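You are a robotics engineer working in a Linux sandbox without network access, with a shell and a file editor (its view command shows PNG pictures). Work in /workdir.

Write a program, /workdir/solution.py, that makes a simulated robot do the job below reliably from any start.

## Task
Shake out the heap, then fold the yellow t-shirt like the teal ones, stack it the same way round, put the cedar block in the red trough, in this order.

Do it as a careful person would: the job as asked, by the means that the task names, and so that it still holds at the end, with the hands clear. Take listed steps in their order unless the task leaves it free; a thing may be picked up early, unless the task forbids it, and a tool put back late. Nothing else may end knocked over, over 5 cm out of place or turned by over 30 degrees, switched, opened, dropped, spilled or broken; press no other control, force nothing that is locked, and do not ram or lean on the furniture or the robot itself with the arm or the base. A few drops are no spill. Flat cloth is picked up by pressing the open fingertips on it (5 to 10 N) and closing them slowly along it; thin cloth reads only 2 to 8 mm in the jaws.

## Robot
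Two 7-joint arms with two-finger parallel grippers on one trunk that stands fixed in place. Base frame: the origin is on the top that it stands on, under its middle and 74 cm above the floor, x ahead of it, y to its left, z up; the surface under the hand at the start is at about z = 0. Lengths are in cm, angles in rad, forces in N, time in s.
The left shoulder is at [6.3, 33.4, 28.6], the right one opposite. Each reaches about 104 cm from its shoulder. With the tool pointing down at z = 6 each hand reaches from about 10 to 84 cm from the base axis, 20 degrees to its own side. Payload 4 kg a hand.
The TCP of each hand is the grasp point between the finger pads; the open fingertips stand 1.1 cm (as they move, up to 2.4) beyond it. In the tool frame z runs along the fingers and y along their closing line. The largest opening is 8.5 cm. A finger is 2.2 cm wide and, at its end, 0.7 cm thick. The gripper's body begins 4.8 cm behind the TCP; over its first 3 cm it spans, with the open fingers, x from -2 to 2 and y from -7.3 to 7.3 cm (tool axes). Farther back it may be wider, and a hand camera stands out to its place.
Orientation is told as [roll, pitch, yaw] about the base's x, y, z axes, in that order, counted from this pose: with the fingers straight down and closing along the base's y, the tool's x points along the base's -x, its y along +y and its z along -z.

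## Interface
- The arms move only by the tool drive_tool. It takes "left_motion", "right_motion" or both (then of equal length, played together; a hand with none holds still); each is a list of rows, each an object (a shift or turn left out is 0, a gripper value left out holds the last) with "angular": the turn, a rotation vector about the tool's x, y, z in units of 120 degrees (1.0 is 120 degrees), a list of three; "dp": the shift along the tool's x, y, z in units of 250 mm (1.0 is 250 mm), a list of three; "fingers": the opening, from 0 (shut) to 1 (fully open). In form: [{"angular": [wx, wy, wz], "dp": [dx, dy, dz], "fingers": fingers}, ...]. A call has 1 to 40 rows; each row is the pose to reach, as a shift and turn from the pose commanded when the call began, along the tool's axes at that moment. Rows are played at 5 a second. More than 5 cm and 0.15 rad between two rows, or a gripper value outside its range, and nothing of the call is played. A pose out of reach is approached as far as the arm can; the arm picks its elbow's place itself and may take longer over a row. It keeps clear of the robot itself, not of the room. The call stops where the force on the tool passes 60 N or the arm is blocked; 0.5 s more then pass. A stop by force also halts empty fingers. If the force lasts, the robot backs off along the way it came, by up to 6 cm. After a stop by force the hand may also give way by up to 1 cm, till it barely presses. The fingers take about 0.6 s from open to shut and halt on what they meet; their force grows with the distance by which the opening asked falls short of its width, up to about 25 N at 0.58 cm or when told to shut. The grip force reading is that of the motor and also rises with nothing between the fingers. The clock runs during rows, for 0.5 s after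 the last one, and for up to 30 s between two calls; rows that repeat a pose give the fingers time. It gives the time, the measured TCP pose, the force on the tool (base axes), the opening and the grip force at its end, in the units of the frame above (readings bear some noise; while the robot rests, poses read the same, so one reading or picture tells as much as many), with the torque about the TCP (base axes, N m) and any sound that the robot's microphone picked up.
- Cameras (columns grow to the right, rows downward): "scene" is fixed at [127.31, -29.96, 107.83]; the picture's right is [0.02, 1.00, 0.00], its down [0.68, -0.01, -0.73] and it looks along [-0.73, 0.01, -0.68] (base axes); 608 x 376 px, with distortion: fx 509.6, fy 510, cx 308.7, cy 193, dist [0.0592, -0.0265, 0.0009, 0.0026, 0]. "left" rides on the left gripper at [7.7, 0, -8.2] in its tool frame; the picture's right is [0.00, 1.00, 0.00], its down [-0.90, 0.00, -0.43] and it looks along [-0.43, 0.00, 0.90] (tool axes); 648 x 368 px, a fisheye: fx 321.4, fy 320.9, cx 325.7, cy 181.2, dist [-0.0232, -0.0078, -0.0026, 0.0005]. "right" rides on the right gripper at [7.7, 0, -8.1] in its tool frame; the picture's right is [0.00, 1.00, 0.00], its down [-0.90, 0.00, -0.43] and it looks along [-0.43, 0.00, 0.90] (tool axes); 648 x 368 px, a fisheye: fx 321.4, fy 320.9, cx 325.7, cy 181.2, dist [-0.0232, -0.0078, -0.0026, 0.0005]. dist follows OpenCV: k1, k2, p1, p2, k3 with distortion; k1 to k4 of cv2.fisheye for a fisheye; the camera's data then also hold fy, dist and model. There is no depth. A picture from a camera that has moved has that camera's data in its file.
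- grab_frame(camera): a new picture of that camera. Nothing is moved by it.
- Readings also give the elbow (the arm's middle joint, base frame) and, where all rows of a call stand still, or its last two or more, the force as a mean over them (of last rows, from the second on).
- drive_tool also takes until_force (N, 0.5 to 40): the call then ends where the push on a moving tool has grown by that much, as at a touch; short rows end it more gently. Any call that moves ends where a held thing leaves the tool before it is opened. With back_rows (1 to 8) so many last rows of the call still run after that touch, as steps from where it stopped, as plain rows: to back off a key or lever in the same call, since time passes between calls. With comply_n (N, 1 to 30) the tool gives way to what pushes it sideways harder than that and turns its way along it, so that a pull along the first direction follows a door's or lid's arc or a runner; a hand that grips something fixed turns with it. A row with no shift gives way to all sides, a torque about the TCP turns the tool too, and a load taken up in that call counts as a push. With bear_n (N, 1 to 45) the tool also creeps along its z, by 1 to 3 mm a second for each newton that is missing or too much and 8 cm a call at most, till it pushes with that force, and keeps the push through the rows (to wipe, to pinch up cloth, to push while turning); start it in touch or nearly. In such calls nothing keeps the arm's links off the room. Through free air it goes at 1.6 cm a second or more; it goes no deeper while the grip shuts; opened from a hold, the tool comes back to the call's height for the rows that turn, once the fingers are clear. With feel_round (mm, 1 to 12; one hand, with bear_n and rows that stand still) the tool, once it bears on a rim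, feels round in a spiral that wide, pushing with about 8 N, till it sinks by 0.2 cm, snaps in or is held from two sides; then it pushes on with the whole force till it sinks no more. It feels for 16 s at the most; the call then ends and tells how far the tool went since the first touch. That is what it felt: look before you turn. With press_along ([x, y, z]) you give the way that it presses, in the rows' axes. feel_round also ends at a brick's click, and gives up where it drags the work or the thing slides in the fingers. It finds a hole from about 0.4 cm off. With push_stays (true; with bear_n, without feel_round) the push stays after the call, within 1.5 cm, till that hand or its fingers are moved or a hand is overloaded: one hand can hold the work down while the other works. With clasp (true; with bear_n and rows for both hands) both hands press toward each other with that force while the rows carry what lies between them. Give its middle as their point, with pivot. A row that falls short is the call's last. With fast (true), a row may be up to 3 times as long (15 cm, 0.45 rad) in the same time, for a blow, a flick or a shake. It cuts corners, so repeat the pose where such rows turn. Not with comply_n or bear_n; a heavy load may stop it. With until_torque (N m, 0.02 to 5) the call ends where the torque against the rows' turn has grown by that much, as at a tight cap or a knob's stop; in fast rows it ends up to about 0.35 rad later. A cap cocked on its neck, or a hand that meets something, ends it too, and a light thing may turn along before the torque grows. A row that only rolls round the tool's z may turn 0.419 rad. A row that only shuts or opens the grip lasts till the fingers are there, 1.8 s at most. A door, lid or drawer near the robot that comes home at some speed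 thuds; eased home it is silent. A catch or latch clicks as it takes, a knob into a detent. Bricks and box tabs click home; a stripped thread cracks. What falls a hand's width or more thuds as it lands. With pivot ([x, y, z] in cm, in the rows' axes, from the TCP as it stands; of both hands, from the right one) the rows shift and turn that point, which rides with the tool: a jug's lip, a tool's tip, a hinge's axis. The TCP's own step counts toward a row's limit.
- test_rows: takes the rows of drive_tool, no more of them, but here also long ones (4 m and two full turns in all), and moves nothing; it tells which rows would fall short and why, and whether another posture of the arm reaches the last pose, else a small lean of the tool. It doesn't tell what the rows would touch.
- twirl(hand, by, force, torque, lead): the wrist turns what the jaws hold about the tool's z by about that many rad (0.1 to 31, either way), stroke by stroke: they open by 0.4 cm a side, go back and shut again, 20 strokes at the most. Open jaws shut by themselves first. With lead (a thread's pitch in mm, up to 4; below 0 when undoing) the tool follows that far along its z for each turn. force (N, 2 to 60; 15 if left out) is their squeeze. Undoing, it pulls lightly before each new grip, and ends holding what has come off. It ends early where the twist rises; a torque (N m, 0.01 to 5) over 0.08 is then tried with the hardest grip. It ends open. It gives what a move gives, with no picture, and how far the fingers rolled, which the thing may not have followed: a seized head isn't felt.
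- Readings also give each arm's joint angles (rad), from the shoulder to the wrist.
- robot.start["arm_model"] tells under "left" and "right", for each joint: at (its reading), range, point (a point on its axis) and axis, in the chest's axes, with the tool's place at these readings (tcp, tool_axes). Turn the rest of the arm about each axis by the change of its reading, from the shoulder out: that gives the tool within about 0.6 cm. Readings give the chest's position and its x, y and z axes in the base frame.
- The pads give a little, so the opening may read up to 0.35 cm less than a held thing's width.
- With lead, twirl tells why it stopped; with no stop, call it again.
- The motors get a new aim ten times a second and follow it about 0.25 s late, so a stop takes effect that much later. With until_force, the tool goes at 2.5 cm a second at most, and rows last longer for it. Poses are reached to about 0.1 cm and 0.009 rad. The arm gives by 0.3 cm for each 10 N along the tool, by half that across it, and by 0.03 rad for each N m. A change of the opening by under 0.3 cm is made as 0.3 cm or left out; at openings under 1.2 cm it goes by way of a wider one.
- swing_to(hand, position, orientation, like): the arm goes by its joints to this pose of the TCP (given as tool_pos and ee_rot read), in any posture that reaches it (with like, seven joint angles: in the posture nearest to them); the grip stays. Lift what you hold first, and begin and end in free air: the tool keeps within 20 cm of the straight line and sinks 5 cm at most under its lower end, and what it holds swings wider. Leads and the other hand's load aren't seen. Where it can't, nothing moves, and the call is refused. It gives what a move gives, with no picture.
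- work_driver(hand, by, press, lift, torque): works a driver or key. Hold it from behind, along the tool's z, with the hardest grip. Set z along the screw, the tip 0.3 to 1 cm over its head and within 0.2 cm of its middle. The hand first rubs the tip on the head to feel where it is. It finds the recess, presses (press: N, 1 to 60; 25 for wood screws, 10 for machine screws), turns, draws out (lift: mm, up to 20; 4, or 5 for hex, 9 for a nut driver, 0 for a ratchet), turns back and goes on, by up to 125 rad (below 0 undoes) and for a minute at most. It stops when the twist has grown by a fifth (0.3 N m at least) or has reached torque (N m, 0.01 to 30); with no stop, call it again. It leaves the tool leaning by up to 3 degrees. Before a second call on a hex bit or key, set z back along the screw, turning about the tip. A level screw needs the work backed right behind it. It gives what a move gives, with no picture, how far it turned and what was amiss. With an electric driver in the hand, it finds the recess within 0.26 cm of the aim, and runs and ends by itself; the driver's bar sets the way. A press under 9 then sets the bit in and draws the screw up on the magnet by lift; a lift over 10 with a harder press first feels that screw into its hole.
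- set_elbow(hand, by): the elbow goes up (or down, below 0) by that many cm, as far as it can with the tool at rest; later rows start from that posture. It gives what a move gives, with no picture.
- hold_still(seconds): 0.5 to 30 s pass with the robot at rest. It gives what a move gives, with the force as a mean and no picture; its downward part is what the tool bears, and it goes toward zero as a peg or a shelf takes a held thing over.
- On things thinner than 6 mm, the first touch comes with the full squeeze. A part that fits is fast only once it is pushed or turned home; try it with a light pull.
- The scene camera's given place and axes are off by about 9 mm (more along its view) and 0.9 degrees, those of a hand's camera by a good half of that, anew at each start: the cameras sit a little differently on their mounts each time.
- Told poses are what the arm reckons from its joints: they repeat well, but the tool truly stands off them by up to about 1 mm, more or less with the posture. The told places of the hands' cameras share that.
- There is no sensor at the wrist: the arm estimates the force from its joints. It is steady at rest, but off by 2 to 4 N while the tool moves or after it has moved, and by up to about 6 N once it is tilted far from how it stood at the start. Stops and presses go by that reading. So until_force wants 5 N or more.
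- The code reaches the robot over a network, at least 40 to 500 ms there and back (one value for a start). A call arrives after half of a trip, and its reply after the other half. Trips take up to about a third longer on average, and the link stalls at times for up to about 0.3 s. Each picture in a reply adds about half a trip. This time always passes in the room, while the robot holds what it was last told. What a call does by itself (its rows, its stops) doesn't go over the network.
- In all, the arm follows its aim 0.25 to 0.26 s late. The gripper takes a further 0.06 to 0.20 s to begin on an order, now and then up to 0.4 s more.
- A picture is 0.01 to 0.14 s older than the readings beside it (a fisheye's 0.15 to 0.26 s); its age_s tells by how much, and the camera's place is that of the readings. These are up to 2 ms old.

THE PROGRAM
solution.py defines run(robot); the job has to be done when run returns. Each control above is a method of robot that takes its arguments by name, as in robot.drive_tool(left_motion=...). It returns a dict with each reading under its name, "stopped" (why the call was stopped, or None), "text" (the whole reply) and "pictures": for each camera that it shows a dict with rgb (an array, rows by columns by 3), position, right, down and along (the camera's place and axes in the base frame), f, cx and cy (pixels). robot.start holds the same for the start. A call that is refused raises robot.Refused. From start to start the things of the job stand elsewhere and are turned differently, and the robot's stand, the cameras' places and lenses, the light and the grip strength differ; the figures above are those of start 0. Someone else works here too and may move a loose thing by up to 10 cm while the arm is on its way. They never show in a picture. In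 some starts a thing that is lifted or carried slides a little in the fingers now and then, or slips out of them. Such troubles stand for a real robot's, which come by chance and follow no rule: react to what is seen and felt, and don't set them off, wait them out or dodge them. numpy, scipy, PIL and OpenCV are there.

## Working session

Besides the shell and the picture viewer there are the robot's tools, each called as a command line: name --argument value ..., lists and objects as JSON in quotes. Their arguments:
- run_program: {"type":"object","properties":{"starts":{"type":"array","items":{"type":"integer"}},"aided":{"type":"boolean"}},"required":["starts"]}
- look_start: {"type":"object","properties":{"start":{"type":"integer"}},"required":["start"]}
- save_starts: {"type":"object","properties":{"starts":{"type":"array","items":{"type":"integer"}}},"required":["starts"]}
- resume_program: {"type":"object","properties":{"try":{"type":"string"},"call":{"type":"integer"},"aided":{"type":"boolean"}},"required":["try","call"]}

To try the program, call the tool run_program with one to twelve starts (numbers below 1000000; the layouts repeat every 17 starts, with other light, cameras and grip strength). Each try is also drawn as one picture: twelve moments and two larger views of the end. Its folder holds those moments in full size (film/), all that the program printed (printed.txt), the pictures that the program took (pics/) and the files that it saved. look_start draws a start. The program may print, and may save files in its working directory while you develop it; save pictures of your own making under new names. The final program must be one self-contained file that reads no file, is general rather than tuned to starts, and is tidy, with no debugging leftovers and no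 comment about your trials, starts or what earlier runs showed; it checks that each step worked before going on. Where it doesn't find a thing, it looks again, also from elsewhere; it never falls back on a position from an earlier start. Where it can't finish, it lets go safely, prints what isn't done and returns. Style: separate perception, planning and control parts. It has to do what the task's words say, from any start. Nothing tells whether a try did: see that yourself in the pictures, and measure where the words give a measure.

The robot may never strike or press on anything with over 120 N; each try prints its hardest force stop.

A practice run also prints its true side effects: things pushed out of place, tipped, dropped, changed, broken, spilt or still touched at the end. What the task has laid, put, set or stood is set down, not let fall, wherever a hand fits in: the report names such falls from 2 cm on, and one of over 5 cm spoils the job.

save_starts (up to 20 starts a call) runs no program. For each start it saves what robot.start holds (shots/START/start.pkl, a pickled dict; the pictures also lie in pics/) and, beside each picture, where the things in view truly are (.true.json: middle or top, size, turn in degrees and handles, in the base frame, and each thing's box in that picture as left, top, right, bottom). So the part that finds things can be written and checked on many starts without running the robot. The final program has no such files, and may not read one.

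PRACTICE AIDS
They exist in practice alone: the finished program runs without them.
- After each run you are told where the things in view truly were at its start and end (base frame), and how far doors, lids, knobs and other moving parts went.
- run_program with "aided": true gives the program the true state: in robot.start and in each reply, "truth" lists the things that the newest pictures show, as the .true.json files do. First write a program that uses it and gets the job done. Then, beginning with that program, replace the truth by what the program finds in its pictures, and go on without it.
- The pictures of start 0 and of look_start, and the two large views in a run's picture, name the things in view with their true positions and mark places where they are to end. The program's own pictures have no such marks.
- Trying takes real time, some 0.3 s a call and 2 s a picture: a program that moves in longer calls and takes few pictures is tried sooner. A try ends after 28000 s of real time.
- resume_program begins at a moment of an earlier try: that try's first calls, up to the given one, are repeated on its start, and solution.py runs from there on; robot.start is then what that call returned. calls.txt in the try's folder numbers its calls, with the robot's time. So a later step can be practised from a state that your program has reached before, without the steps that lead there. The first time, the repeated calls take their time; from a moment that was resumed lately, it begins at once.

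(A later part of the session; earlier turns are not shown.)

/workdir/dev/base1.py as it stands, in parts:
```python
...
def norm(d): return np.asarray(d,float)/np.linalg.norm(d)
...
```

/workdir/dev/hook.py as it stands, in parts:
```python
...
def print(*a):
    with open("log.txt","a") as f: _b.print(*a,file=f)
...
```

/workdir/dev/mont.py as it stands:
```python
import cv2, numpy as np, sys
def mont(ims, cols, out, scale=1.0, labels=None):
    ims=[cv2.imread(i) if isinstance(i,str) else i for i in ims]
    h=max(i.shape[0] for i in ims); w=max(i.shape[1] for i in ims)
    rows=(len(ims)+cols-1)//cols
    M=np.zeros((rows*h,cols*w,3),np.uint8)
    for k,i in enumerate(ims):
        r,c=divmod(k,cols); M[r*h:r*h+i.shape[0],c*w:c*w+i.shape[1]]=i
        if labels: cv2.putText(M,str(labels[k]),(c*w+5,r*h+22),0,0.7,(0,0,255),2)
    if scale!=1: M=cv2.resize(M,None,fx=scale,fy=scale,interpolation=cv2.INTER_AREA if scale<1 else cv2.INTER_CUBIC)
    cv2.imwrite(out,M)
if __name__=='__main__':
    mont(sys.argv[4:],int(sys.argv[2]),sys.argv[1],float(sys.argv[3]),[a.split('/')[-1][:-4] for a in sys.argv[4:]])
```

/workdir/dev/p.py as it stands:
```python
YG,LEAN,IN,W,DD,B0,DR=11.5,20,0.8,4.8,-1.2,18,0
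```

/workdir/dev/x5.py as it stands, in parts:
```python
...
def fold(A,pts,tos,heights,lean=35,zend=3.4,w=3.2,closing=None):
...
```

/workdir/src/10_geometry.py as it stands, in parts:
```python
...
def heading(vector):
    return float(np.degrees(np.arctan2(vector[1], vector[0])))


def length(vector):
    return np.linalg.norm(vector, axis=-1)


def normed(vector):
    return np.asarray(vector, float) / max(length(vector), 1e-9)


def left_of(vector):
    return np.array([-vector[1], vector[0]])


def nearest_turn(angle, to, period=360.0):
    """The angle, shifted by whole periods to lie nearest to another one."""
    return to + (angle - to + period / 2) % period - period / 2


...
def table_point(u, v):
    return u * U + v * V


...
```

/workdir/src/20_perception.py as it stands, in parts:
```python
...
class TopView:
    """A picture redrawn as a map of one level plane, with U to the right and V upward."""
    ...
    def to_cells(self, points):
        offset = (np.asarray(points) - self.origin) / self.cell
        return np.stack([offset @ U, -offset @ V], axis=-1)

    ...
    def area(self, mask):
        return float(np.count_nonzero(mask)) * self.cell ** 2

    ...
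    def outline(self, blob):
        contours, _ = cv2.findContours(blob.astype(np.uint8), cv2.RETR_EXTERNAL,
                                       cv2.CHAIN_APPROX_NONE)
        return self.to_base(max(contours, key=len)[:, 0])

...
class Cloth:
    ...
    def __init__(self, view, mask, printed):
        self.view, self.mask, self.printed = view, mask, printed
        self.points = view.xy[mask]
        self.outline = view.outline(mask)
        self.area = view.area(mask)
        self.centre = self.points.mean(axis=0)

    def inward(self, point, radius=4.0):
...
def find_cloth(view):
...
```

View /workdir/start0/pics/000_scene.png

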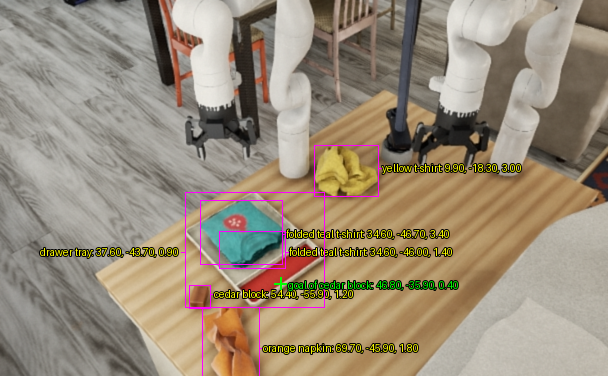

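```bash
cd /workdir && ls runs/009* runs/010* runs/006*| grep -E "pkl|:" | tr '\n' ' '; python3 dev/o.py 6 0.6 runs/005_start{0,4,6}/s*_right_it*.pkl runs/006_start6/s*right*.pkl runs/009_start*/s*right*.pkl runs/010_start*/s*right*.pkl; cat dev/x7.py dev/x4.py
```

```text
runs/006_start6: s01_right_a.pkl s02_right_faceup.pkl s03_right_faceup.pkl runs/009_start0: runs/009_start1: runs/010_start0: runs/010_start1: def run(robot):
    A=Arms(robot); k=int(_os.getcwd().split("start")[-1])
    F=Frame(table_point(26,35),V)
    out=[0,1.0][k%2]; A.park("left")
    for ll,lr,back in [(15,15,0),(15,15,15),(15,15,30),(25,25,15),(35,25,15),(35,35,0),(25,25,30)]:
        def leg(Fr,z,b):
            return Leg({h:pose(Fr.to_base([-sg*7,0]),z,heading(Fr.up)+180,sg*l*Fr.across-b*Fr.up) for h,sg,l in (("left",1,ll),("right",-1,lr))})
        T=leg(F,20,0).poses
        A.travel("right",at_height(T["right"],22),out); A.travel("left",at_height(T["left"],22)); A.set_opening(HANDS,.8)
        A.drive(leg(Frame(table_point(38,18),V),18,back))
        res=[]
        for c,a in [((34.5,-48.4),50),((34,-52.1),47),((31.5,-50.5),47),((34.6,-46.7),59),((32.3,-49.8),43),((31,-53),40),((32,-53),58)]:
            G=Frame(c,unit(a)); res.append(int(A.can_drive(leg(G,17,back),leg(G,7,back))))
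        print("RES",out,ll,lr,back,res,A.reading["right_elbow"],A.reading["left_elbow"])
        A.drive(leg(F,20,0))
def run(robot):
    A=Arms(robot)
    C=look(A,"a")
    pts=[C.outline[(C.outline@(-V+sg*U)).argmax()] for sg in (-1,1)]
    pts=[C.outline[np.where(C.outline@V<25,C.outline@(-V+sg*U),-99).argmax()] for sg in (-1,1)]
    dirs=[C.inward(p) for p in pts]
    grasp_two(A,[p+2.2*d for p,d in zip(pts,dirs)],dirs)
    hang_two(A)
    C=look(A,"faceup")
    A.travel("right",view_pose(table_point(27,18),42,225,18*V)); A.picture("right")
    T=np.array(robot.truth["own_corners"])[:,:2]; N=np.array(robot.truth["neck"][:2])
    up=normed(N-T[:2].mean(0)); side=left_of(up); pts=[]; P=C.points
    for sg in (1,-1):
        Q=P[abs((P-N)@side-sg*11.5)<.5]; pts.append(Q[(Q@up).argmax()]-1.8*up)
    grasp_two(A,pts,[up,up]); hang_two(A,ang=180,end=np.array([34.,17]))
    C=look(A,"turned")
    T=np.array(robot.truth["own_corners"])[:,:2]; N=np.array(robot.truth["neck"][:2])
    up=normed(N-T[:2].mean(0)); side=left_of(up); pts=[]; P=C.points
    for sg in (-1,1):
        Q=P[abs((P-N)@side-sg*11.5)<.5]; pts.append(Q[(Q@up).argmax()]-1.8*up)
    grasp_two(A,pts,[up,up],orders=[(0,1)]); hang_two(A,toward=-1,end=table_point(25,9))
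    C=look(A,"canon")Traceback (most recent call last):
  File "/workdir/dev/o.py", line 7, in <module>
    d=pickle.load(open(f,'rb')); c=d['cam']
                  ~~~~^^^^^^^^
FileNotFoundError: [Errno 2] No such file or directory: 'runs/009_start*/s*right*.pkl'
```

View /workdir/dev/m0.png

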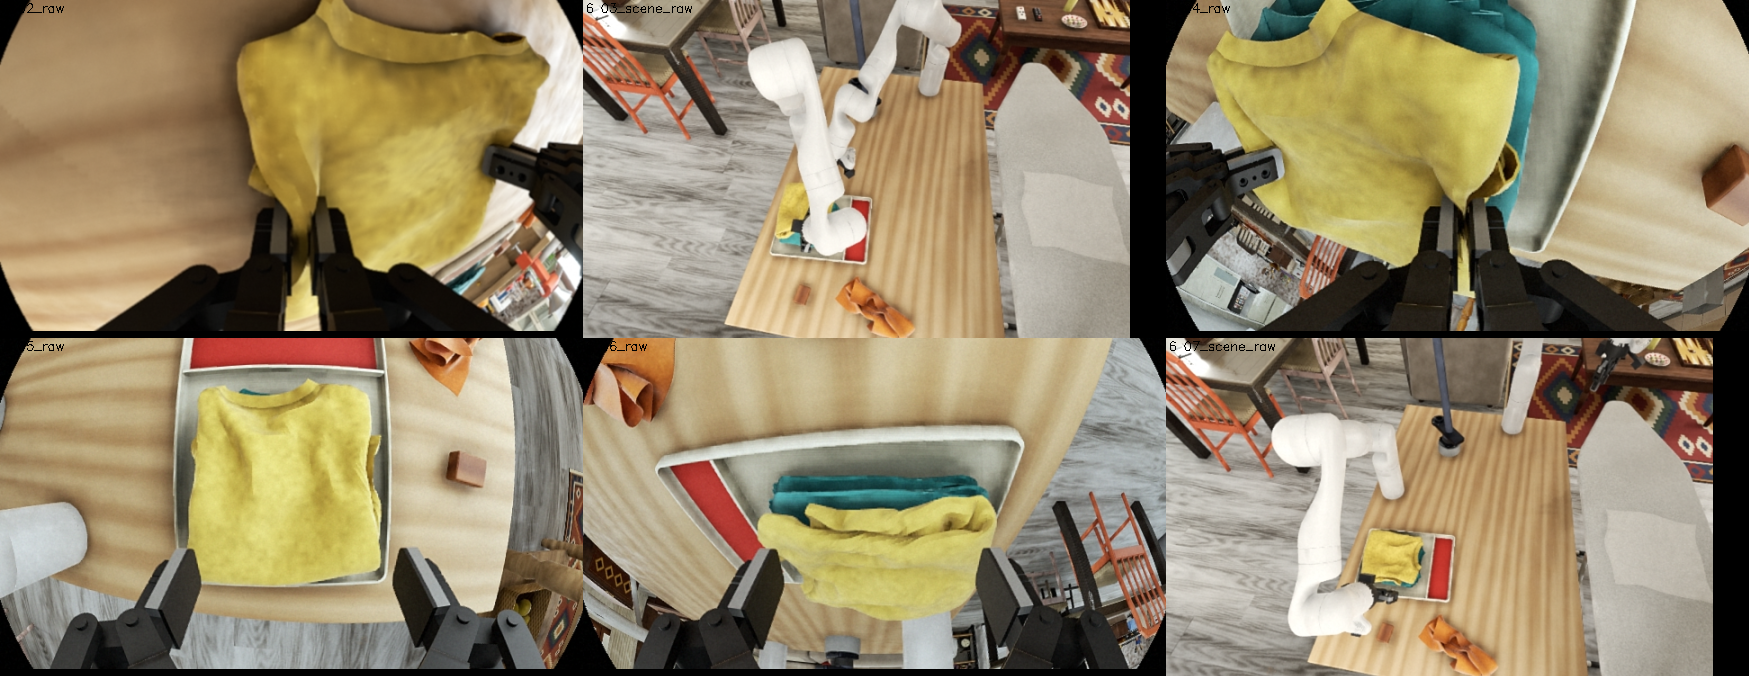

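```bash
cd /workdir && python3 dev/o.py 7 0.6 runs/005_start{0,4,6}/s*_right_it*.pkl runs/006_start6/s*right*.pkl runs/007_start6/s{01,02,05,08,11}*.pkl runs/005_start{1,2,8}/s*_right_it*.pkl
```

```text
(no output)
```

View /workdir/dev/m0.png

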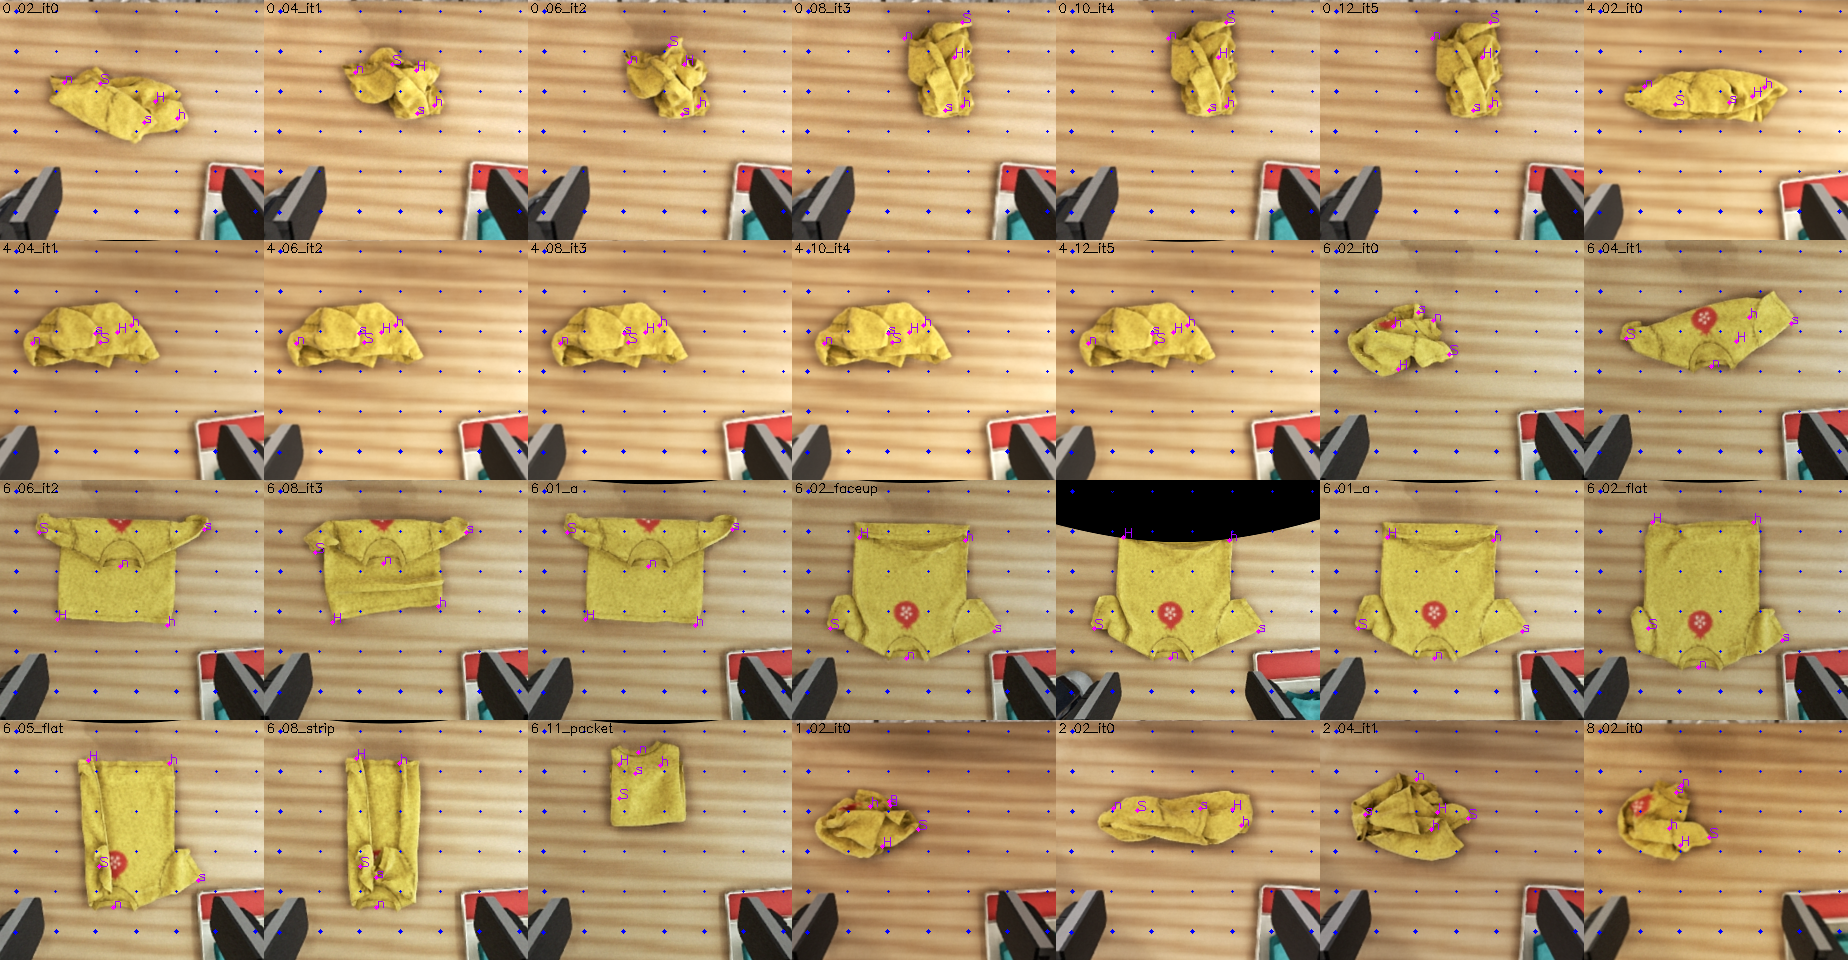

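```bash
cd /workdir && cp src/25_shirt.py dev/old_shirt.py && cat > src/25_shirt.py <<'EOF'
def resample(polygon, spacing):
    closed = np.vstack([polygon, polygon[:1]])
    run = np.r_[0.0, np.cumsum(length(np.diff(closed, axis=0)))]
    stations = np.arange(0.0, run[-1], spacing)
    return np.column_stack([np.interp(stations, run, closed[:, k]) for k in (0, 1)])


class Region:
    """A polygon that tells how far points lie outside it (below 0: inside)."""

    def __init__(self, polygon, cell=0.2, margin=15.0):
        self.corner, self.cell = polygon.min(axis=0) - margin, cell
        columns, rows = ((np.ptp(polygon, axis=0) + 2 * margin) / cell).astype(int)
        mask = cv2.fillPoly(np.zeros((rows, columns), np.uint8),
                            [np.round((polygon - self.corner) / cell).astype(np.int32)], 1)
        self.field = cell * (ndimage.distance_transform_edt(1 - mask)
                             - ndimage.distance_transform_edt(mask))

    def outside(self, points):
        cells = (np.asarray(points) - self.corner) / self.cell
        return ndimage.map_coordinates(self.field, [cells[..., 1], cells[..., 0]], order=1,
                                       mode="nearest")


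class Frame:
    """A place and direction on the table; y points to the collar."""

    def __init__(self, origin, up):
        self.origin, self.up = np.asarray(origin, float), normed(up)
        self.across = -left_of(self.up)

    def to_base(self, points):
        return self.origin + self.direction(points)

    def direction(self, vectors):
        return np.asarray(vectors, float) @ np.array([self.across, self.up])

    def to_local(self, points):
        return (np.asarray(points) - self.origin) @ np.array([self.across, self.up]).T


# The shirt's pattern: x across from its middle, y from the hem to the collar.
HALF_PATTERN = np.array([(0, 0), (14.1, 0), (14.1, 23), (17.7, 23), (22.2, 29.8), (5, 38.5),
                         (3.5, 36.8), (0, 36.4)], float)
PATTERN = np.vstack([HALF_PATTERN, HALF_PATTERN[-2:0:-1] * [-1, 1]])
PATTERN_EDGE, PATTERN_REGION = resample(PATTERN, 1.0), Region(PATTERN)
PATTERN_MIDDLE, PRINT_PLACE = np.array([0.0, 20.0]), np.array([0.0, 26.3])


def turned(points, angle):
    cos, sin = np.cos(np.radians(angle)), np.sin(np.radians(angle))
    return np.stack([cos * points[..., 0] - sin * points[..., 1],
                     sin * points[..., 0] + cos * points[..., 1]], axis=-1)


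class Layout:
    """The pattern lying on the table with at most one fold.

    Its numbers are the place (x, y) and heading of the fold line, with the cloth on its left, the
    line's heading in the pattern, and its distance from the pattern's middle. A table of such
    numbers stands for many layouts at once.
    """

    def __init__(self, numbers):
        self.numbers = np.asarray(numbers, float)
        spread = self.numbers[..., None, :]
        self.place, self.line, self.slant = spread[..., :2], spread[..., 2], spread[..., 3]
        self.offset = spread[..., 4:] * [0.0, 1.0]

    def from_fold(self, pattern_points):
        return turned(np.asarray(pattern_points) - PATTERN_MIDDLE, -self.slant) + self.offset

    def to_base(self, pattern_points):
        local = self.from_fold(pattern_points)
        local[..., 1] = abs(local[..., 1])
        return self.place + turned(local, self.line)

    def _outside_pattern(self, local):
        return PATTERN_REGION.outside(turned(local - self.offset, self.slant) + PATTERN_MIDDLE)

    def outside(self, points):
        local = turned(points - self.place, -self.line)
        layers = np.minimum(self._outside_pattern(local), self._outside_pattern(local * [1, -1]))
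        return np.maximum(layers, -local[..., 1])

    def lies_free(self, pattern_points):
        """Whether a pinch at these points would catch no other part of the shirt."""
        local = self.from_fold(pattern_points)
        return (abs(local[..., 1]) < 2.5) | (self._outside_pattern(local * [1, -1]) > 2.0)

    def misfit(self, cloth, thinning=1):
        parts = [self.outside(cloth.edge[::thinning]),
                 np.maximum(cloth.region.outside(self.to_base(PATTERN_EDGE[::thinning])), 0.0)]
        if cloth.print_place is not None:
            off = length(self.to_base([PRINT_PLACE]) - cloth.print_place)
            parts += [np.maximum(off - 2.0, 0.0)] * (20 // thinning)
        return np.concatenate(parts, axis=-1)

    def cost(self, cloth, thinning=1):
        return np.mean(np.sqrt(1.0 + self.misfit(cloth, thinning) ** 2) - 1.0, axis=-1)


def fit_layouts(cloth):
    """Layouts that explain the outline, best first."""
    hull = cv2.convexHull(cloth.edge.astype(np.float32))
    corners = cv2.approxPolyDP(hull, 1.5, True)[:, 0]
    shapes = np.array([(0, 0, 0, slant, offset) for slant in range(0, 360, 10)
                       for offset in np.arange(0.5, 26.0, 1.5)])
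    inner = np.mgrid[-22:23:2, 1:39:2].reshape(2, -1).T
    middles = Layout(shapes).to_base(inner[PATTERN_REGION.outside(inner) < 0]).mean(axis=1)
    guesses = []
    for first, second in zip(corners, np.roll(corners, -1, axis=0)):
        along = normed(second - first)
        for slide in (-2.5, 0.0, 2.5) if length(second - first) > 12.0 else ():
            station = (cloth.centre - first) @ along + slide - middles[:, :1]
            guesses.append(np.c_[first + station * along, shapes[:, 2] + heading(along), shapes[:, 3:]])
    if not guesses:
        return []
    guesses = np.vstack(guesses)
    costs, fits = Layout(guesses).cost(cloth, 4), []
    for _ in range(8):
        guess = guesses[costs.argmin()]
        costs[(guesses[:, 2] == guess[2]) & (abs(nearest_turn(guesses[:, 3] - guess[3], 0)) < 25)] = np.inf
        fits.append(Layout(optimize.least_squares(
            lambda numbers: Layout(numbers).misfit(cloth), guess, loss="soft_l1",
            x_scale=[1, 1, 4, 4, 1], max_nfev=25).x))
    return sorted(fits, key=lambda layout: layout.cost(cloth))


EOF
python3 - <<'EOF'
import re
p='/workdir/src/20_perception.py'; s=open(p).read()
s=s.replace('''        self.outline = view.outline(mask)
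        self.area = view.area(mask)
        self.centre = self.points.mean(axis=0)
''','''        outline = ndimage.gaussian_filter1d(view.outline(mask), 1.5, axis=0, mode="wrap")
        self.edge, self.region = resample(outline, 1.0), Region(outline)
        self.area = view.area(mask)
        self.centre = self.points.mean(axis=0)
        self.print_place = view.xy[printed].mean(axis=0) if view.area(printed) > 3.0 else None

    def bluntness(self, points, radius=4.0):
        """The share of cloth in a disc round each point: 0.5 at a straight edge, less at a tip."""
        coarse = self.view.xy[::3, ::3][self.mask[::3, ::3]]
        count = cKDTree(coarse).query_ball_point(points, radius, return_length=True)
        return count * (3 * self.view.cell) ** 2 / (np.pi * radius ** 2)
''')
open(p,'w').write(s)
EOF
cat > dev/o.py <<'EOF'
# ortho montage of saved shots:  o.py cols scale files...   (env RAW=1: raw pictures; WIN=u,v,hu,hv; Z; FIT=1)
import sys,pickle,glob,os,time; sys.path.insert(0,'/workdir/dev')
from mont import mont
for f in sorted(glob.glob('/workdir/src/[123]*.py')): exec(open(f).read())
ims=[];ls=[]; W=[float(v) for v in os.environ.get('WIN','29,23,31,27').split(',')]; sc=float(sys.argv[2])
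for f in sys.argv[3:]:
    if f=='-': ims.append(np.zeros_like(ims[0])); continue
    if not os.path.exists(f): continue
    d=pickle.load(open(f,'rb')); c=d['cam']; lab=''
    if c['model']!='fisheye' or 'raw' in f or os.environ.get('RAW'): o=cv2.resize(c['rgb'],None,fx=sc,fy=sc,interpolation=cv2.INTER_AREA if sc<1 else cv2.INTER_CUBIC)
    else:
        tv=TopView(c,table_point(*W[:2]),W[2:],float(os.environ.get('Z',.8)),.15/sc); o=tv.rgb; px=lambda p:tuple(int(round(v)) for v in tv.to_cells(np.array(p[:2])))
        for u in range(-10,90,10):
            for v in range(-30,56,10): cv2.circle(o,px(table_point(u,v)),1 if u*v==0 else 0,(0,0,255),-1)
        if os.environ.get('FIT'):
            C=find_cloth(TopView(c,table_point(30,21),(42,34),.8)); Ls=fit_layouts(C) if C else []
            if Ls:
                cv2.polylines(o,[np.array([px(p) for p in Ls[0].to_base(PATTERN_EDGE)])],True,(0,90,255),1); lab=f' c{Ls[0].cost(C):.2f} a{C.area:.0f}'
        for t in d['truth'] or []:
            if t['name'].startswith('yellow'):
                for k,p in zip('hHSsn',t['own_corners']+[t['neck']]):
                    cv2.circle(o,px(p),1,(255,0,255),-1); cv2.putText(o,k,px(p),0,.42,(160,0,255),1)
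        if os.path.exists(f[:-4]+'.txt'):
            for l in open(f[:-4]+'.txt'): cv2.circle(o,px([float(x) for x in l.split()[:2]]),4,(255,0,0),1)
    o=np.ascontiguousarray(o[...,::-1]); cv2.putText(o,f.split('/')[-2].split('start')[-1][:9]+' '+f.split('/')[-1][1:-4].replace('_right','').replace('_left','')+lab,(2,12),0,.42,(0,0,0),1); ims.append(o)
mont(ims,int(sys.argv[1]),os.environ.get('OUT','/workdir/dev/m0.png'))
EOF
time FIT=1 python3 dev/o.py 6 0.6 runs/005_start6/s*_right_it*.pkl runs/006_start6/s02*right*.pkl runs/007_start6/s{02,05,08}*.pkl runs/005_start{0,4}/s0[24]_right_it*.pkl
```

```text
real	0m5.229s
user	0m4.979s
sys	0m0.302s
```

View /workdir/dev/m0.png

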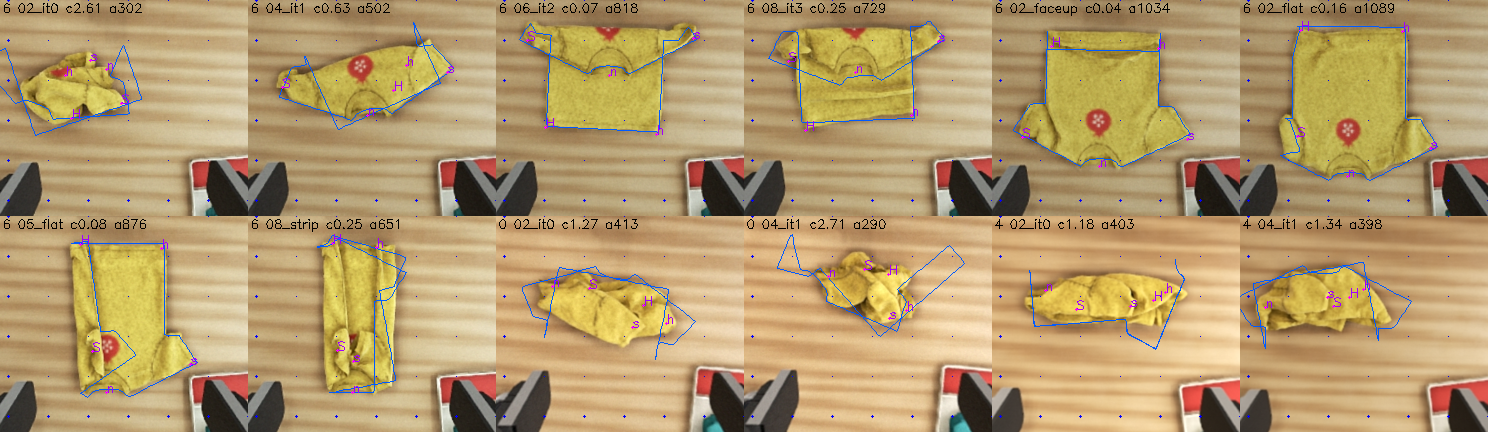

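```bash
cd /workdir && python3 - <<'EOF'
import pickle,numpy as np
s=pickle.load(open('shots/0/start.pkl','rb'))
m=s['arm_model']['left']
print(m.keys() if isinstance(m,dict) else type(m))
J=m['joints'] if 'joints' in m else None
for j in J: print(j)
P=[np.array(j['point']) for j in J]+[np.array(m['tcp'])]
print([round(float(np.linalg.norm(P[a]-P[b])),1) for a,b in ((1,3),(3,5),(5,7))])
EOF
cat runs/005_start6/log.txt | head -14 | cut -c1-170; cat dev/e3.py | head -14
```

```text
dict_keys(['at', 'range', 'point', 'axis', 'slides', 'tcp', 'tool_axes'])
t=4.1 w=2 n11 l p[12.06, -18.0, 18.01] e0.0/0 f[0.8, 0.6, 0.7] o3.96 g0.1 r p[48.01, -39.99, 32.05] e0.1/0 f[0.7, 0.6, 1.1] o8.51 g0.0  
t=6.9 w=15 n4 l p[12.1, -17.96, 6.99] e0.0/0 f[0.6, 0.5, 0.5] o0.44 g26.5  
t=10.5 w=38 n15 l p[50.23, -10.52, 56.02] e0.1/0 f[0.2, 0.3, -1.6] o0.44 g25.2  
t=12.6 w=50 n9 l p[51.15, -11.61, 57.77] e2.2/0 f[-0.1, 1.3, 0.0] o0.44 g25.4  ['left hand out of reach, approached as far as the arm can: row 1 (row 1: joint 4 at its en
  TRUTH 1 hang1 [[49.1, -7.7, 39.1], [48.5, -14.5, 39.5], [58.0, -19.0, 38.0], [52.6, -5.9, 32.6]] [61.6, -10.6, 39.6] 0.15 57.6
t=17.3 w=81 n17 l p[25.3, 14.03, 4.08] e0.2/0 f[1.1, -0.2, 2.9] o0.44 g24.7  
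t=19.4 w=94 n5 l p[25.44, 14.16, 17.91] e0.1/0 f[1.2, -0.8, 0.9] o4.55 g0.1  
t=22.5 w=100 n5 l p[30.21, 41.72, 32.32] e0.5/1 f[1.3, 1.4, 1.1] o4.55 g0.0 r p[35.4, -4.29, 45.87] e0.2/0 f[-0.6, 0.7, 0.0] o8.51 g0.1  
  TRUTH 2 it0 [[32.2, 12.0, 0.2], [25.6, 3.5, 0.1], [37.2, -2.8, 0.4], [39.2, 10.2, 0.1]] [40.5, 5.9, 0.9] 0.25 6.2
ONE [np.int64(1026), np.int64(1664)]
t=28.0 w=106 n8 l p[36.6, -1.58, 22.15] e0.2/0 f[1.3, 0.8, -1.7] o4.05 g0.0 r p[47.77, -39.84, 31.97] e0.3/0 f[-0.5, -0.9, 0.1] o8.51 g0.0  
t=29.6 w=108 n1 l p[36.59, -1.78, 10.87] e0.1/0 f[-0.8, 0.2, -0.3] o4.05 g0.1  
t=30.9 w=112 n3 l p[36.62, -1.75, 2.99] e0.1/0 f[0.9, 0.2, 4.6] o4.07 g0.6  
t=33.3 w=127 n9 l p[36.64, -1.77, 2.89] e0.1/0 f[1.0, 0.5, 6.9] o0.39 g13.7  

def run(robot):
    try: run_(robot)
    except Exception:
        import traceback; print(traceback.format_exc())
def run_(robot):
    A=Arms(robot); k=int(os.getcwd().split("start")[-1])
    t=[t for t in robot.start["truth"] if t["name"].startswith("yellow")][0]
    c=np.array(t["centre"][:2])+[1+k%3*2,0]
    A.go({"left":pose((30,-10),30,60),"right":PARK["right"]},{"left":pose(c,18,110),"lg":4},fast=True)
    A.go({"left":np.r_[c,7-k%3*1.5]},{"lg":0})
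    swing_lay(A,"left")
    stage=0
    for it in range(6):Traceback (most recent call last):
  File "<stdin>", line 6, in <module>
TypeError: 'NoneType' object is not iterable
```

```bash
cd /workdir && python3 - <<'EOF'
import pickle,numpy as np
s=pickle.load(open('shots/0/start.pkl','rb'))
m=s['arm_model']['left']
print(m['range']); print(np.round(m['point'],1).tolist())
P=[np.array(j) for j in m['point']]+[np.array(m['tcp'])]
print([round(float(np.linalg.norm(P[a]-P[b])),1) for a,b in ((1,3),(3,5),(5,7))])
EOF
ls runs/004_start*/*.pkl | head -20; RAW=1 python3 dev/o.py 3 1 runs/004_start0/s01* runs/004_start1/s01* runs/004_start10/s01*
```

```text
[[-3.05433, 3.05433], [-2.19911, 2.19911], [-3.05433, 3.05433], [0.03491, 2.53073], [-3.05433, 3.05433], [-2.04204, 2.04204], [-3.05433, 3.05433]]
[[6.0, 33.0, -12.8], [6.3, 33.4, 0.0], [15.2, 27.9, 18.3], [23.3, 21.4, 36.6], [38.2, 7.0, 38.4], [46.0, -0.2, 39.4], [46.0, -0.2, 22.6]]
[42.1, 31.4, 31.0]
runs/004_start0/s01_right_a.pkl
runs/004_start0/s02_scene_hang1.pkl
runs/004_start0/s03_left_b.pkl
runs/004_start0/s04_scene_hang2.pkl
runs/004_start0/s05_right_c.pkl
runs/004_start1/s01_right_a.pkl
runs/004_start10/s01_right_a.pkl
```

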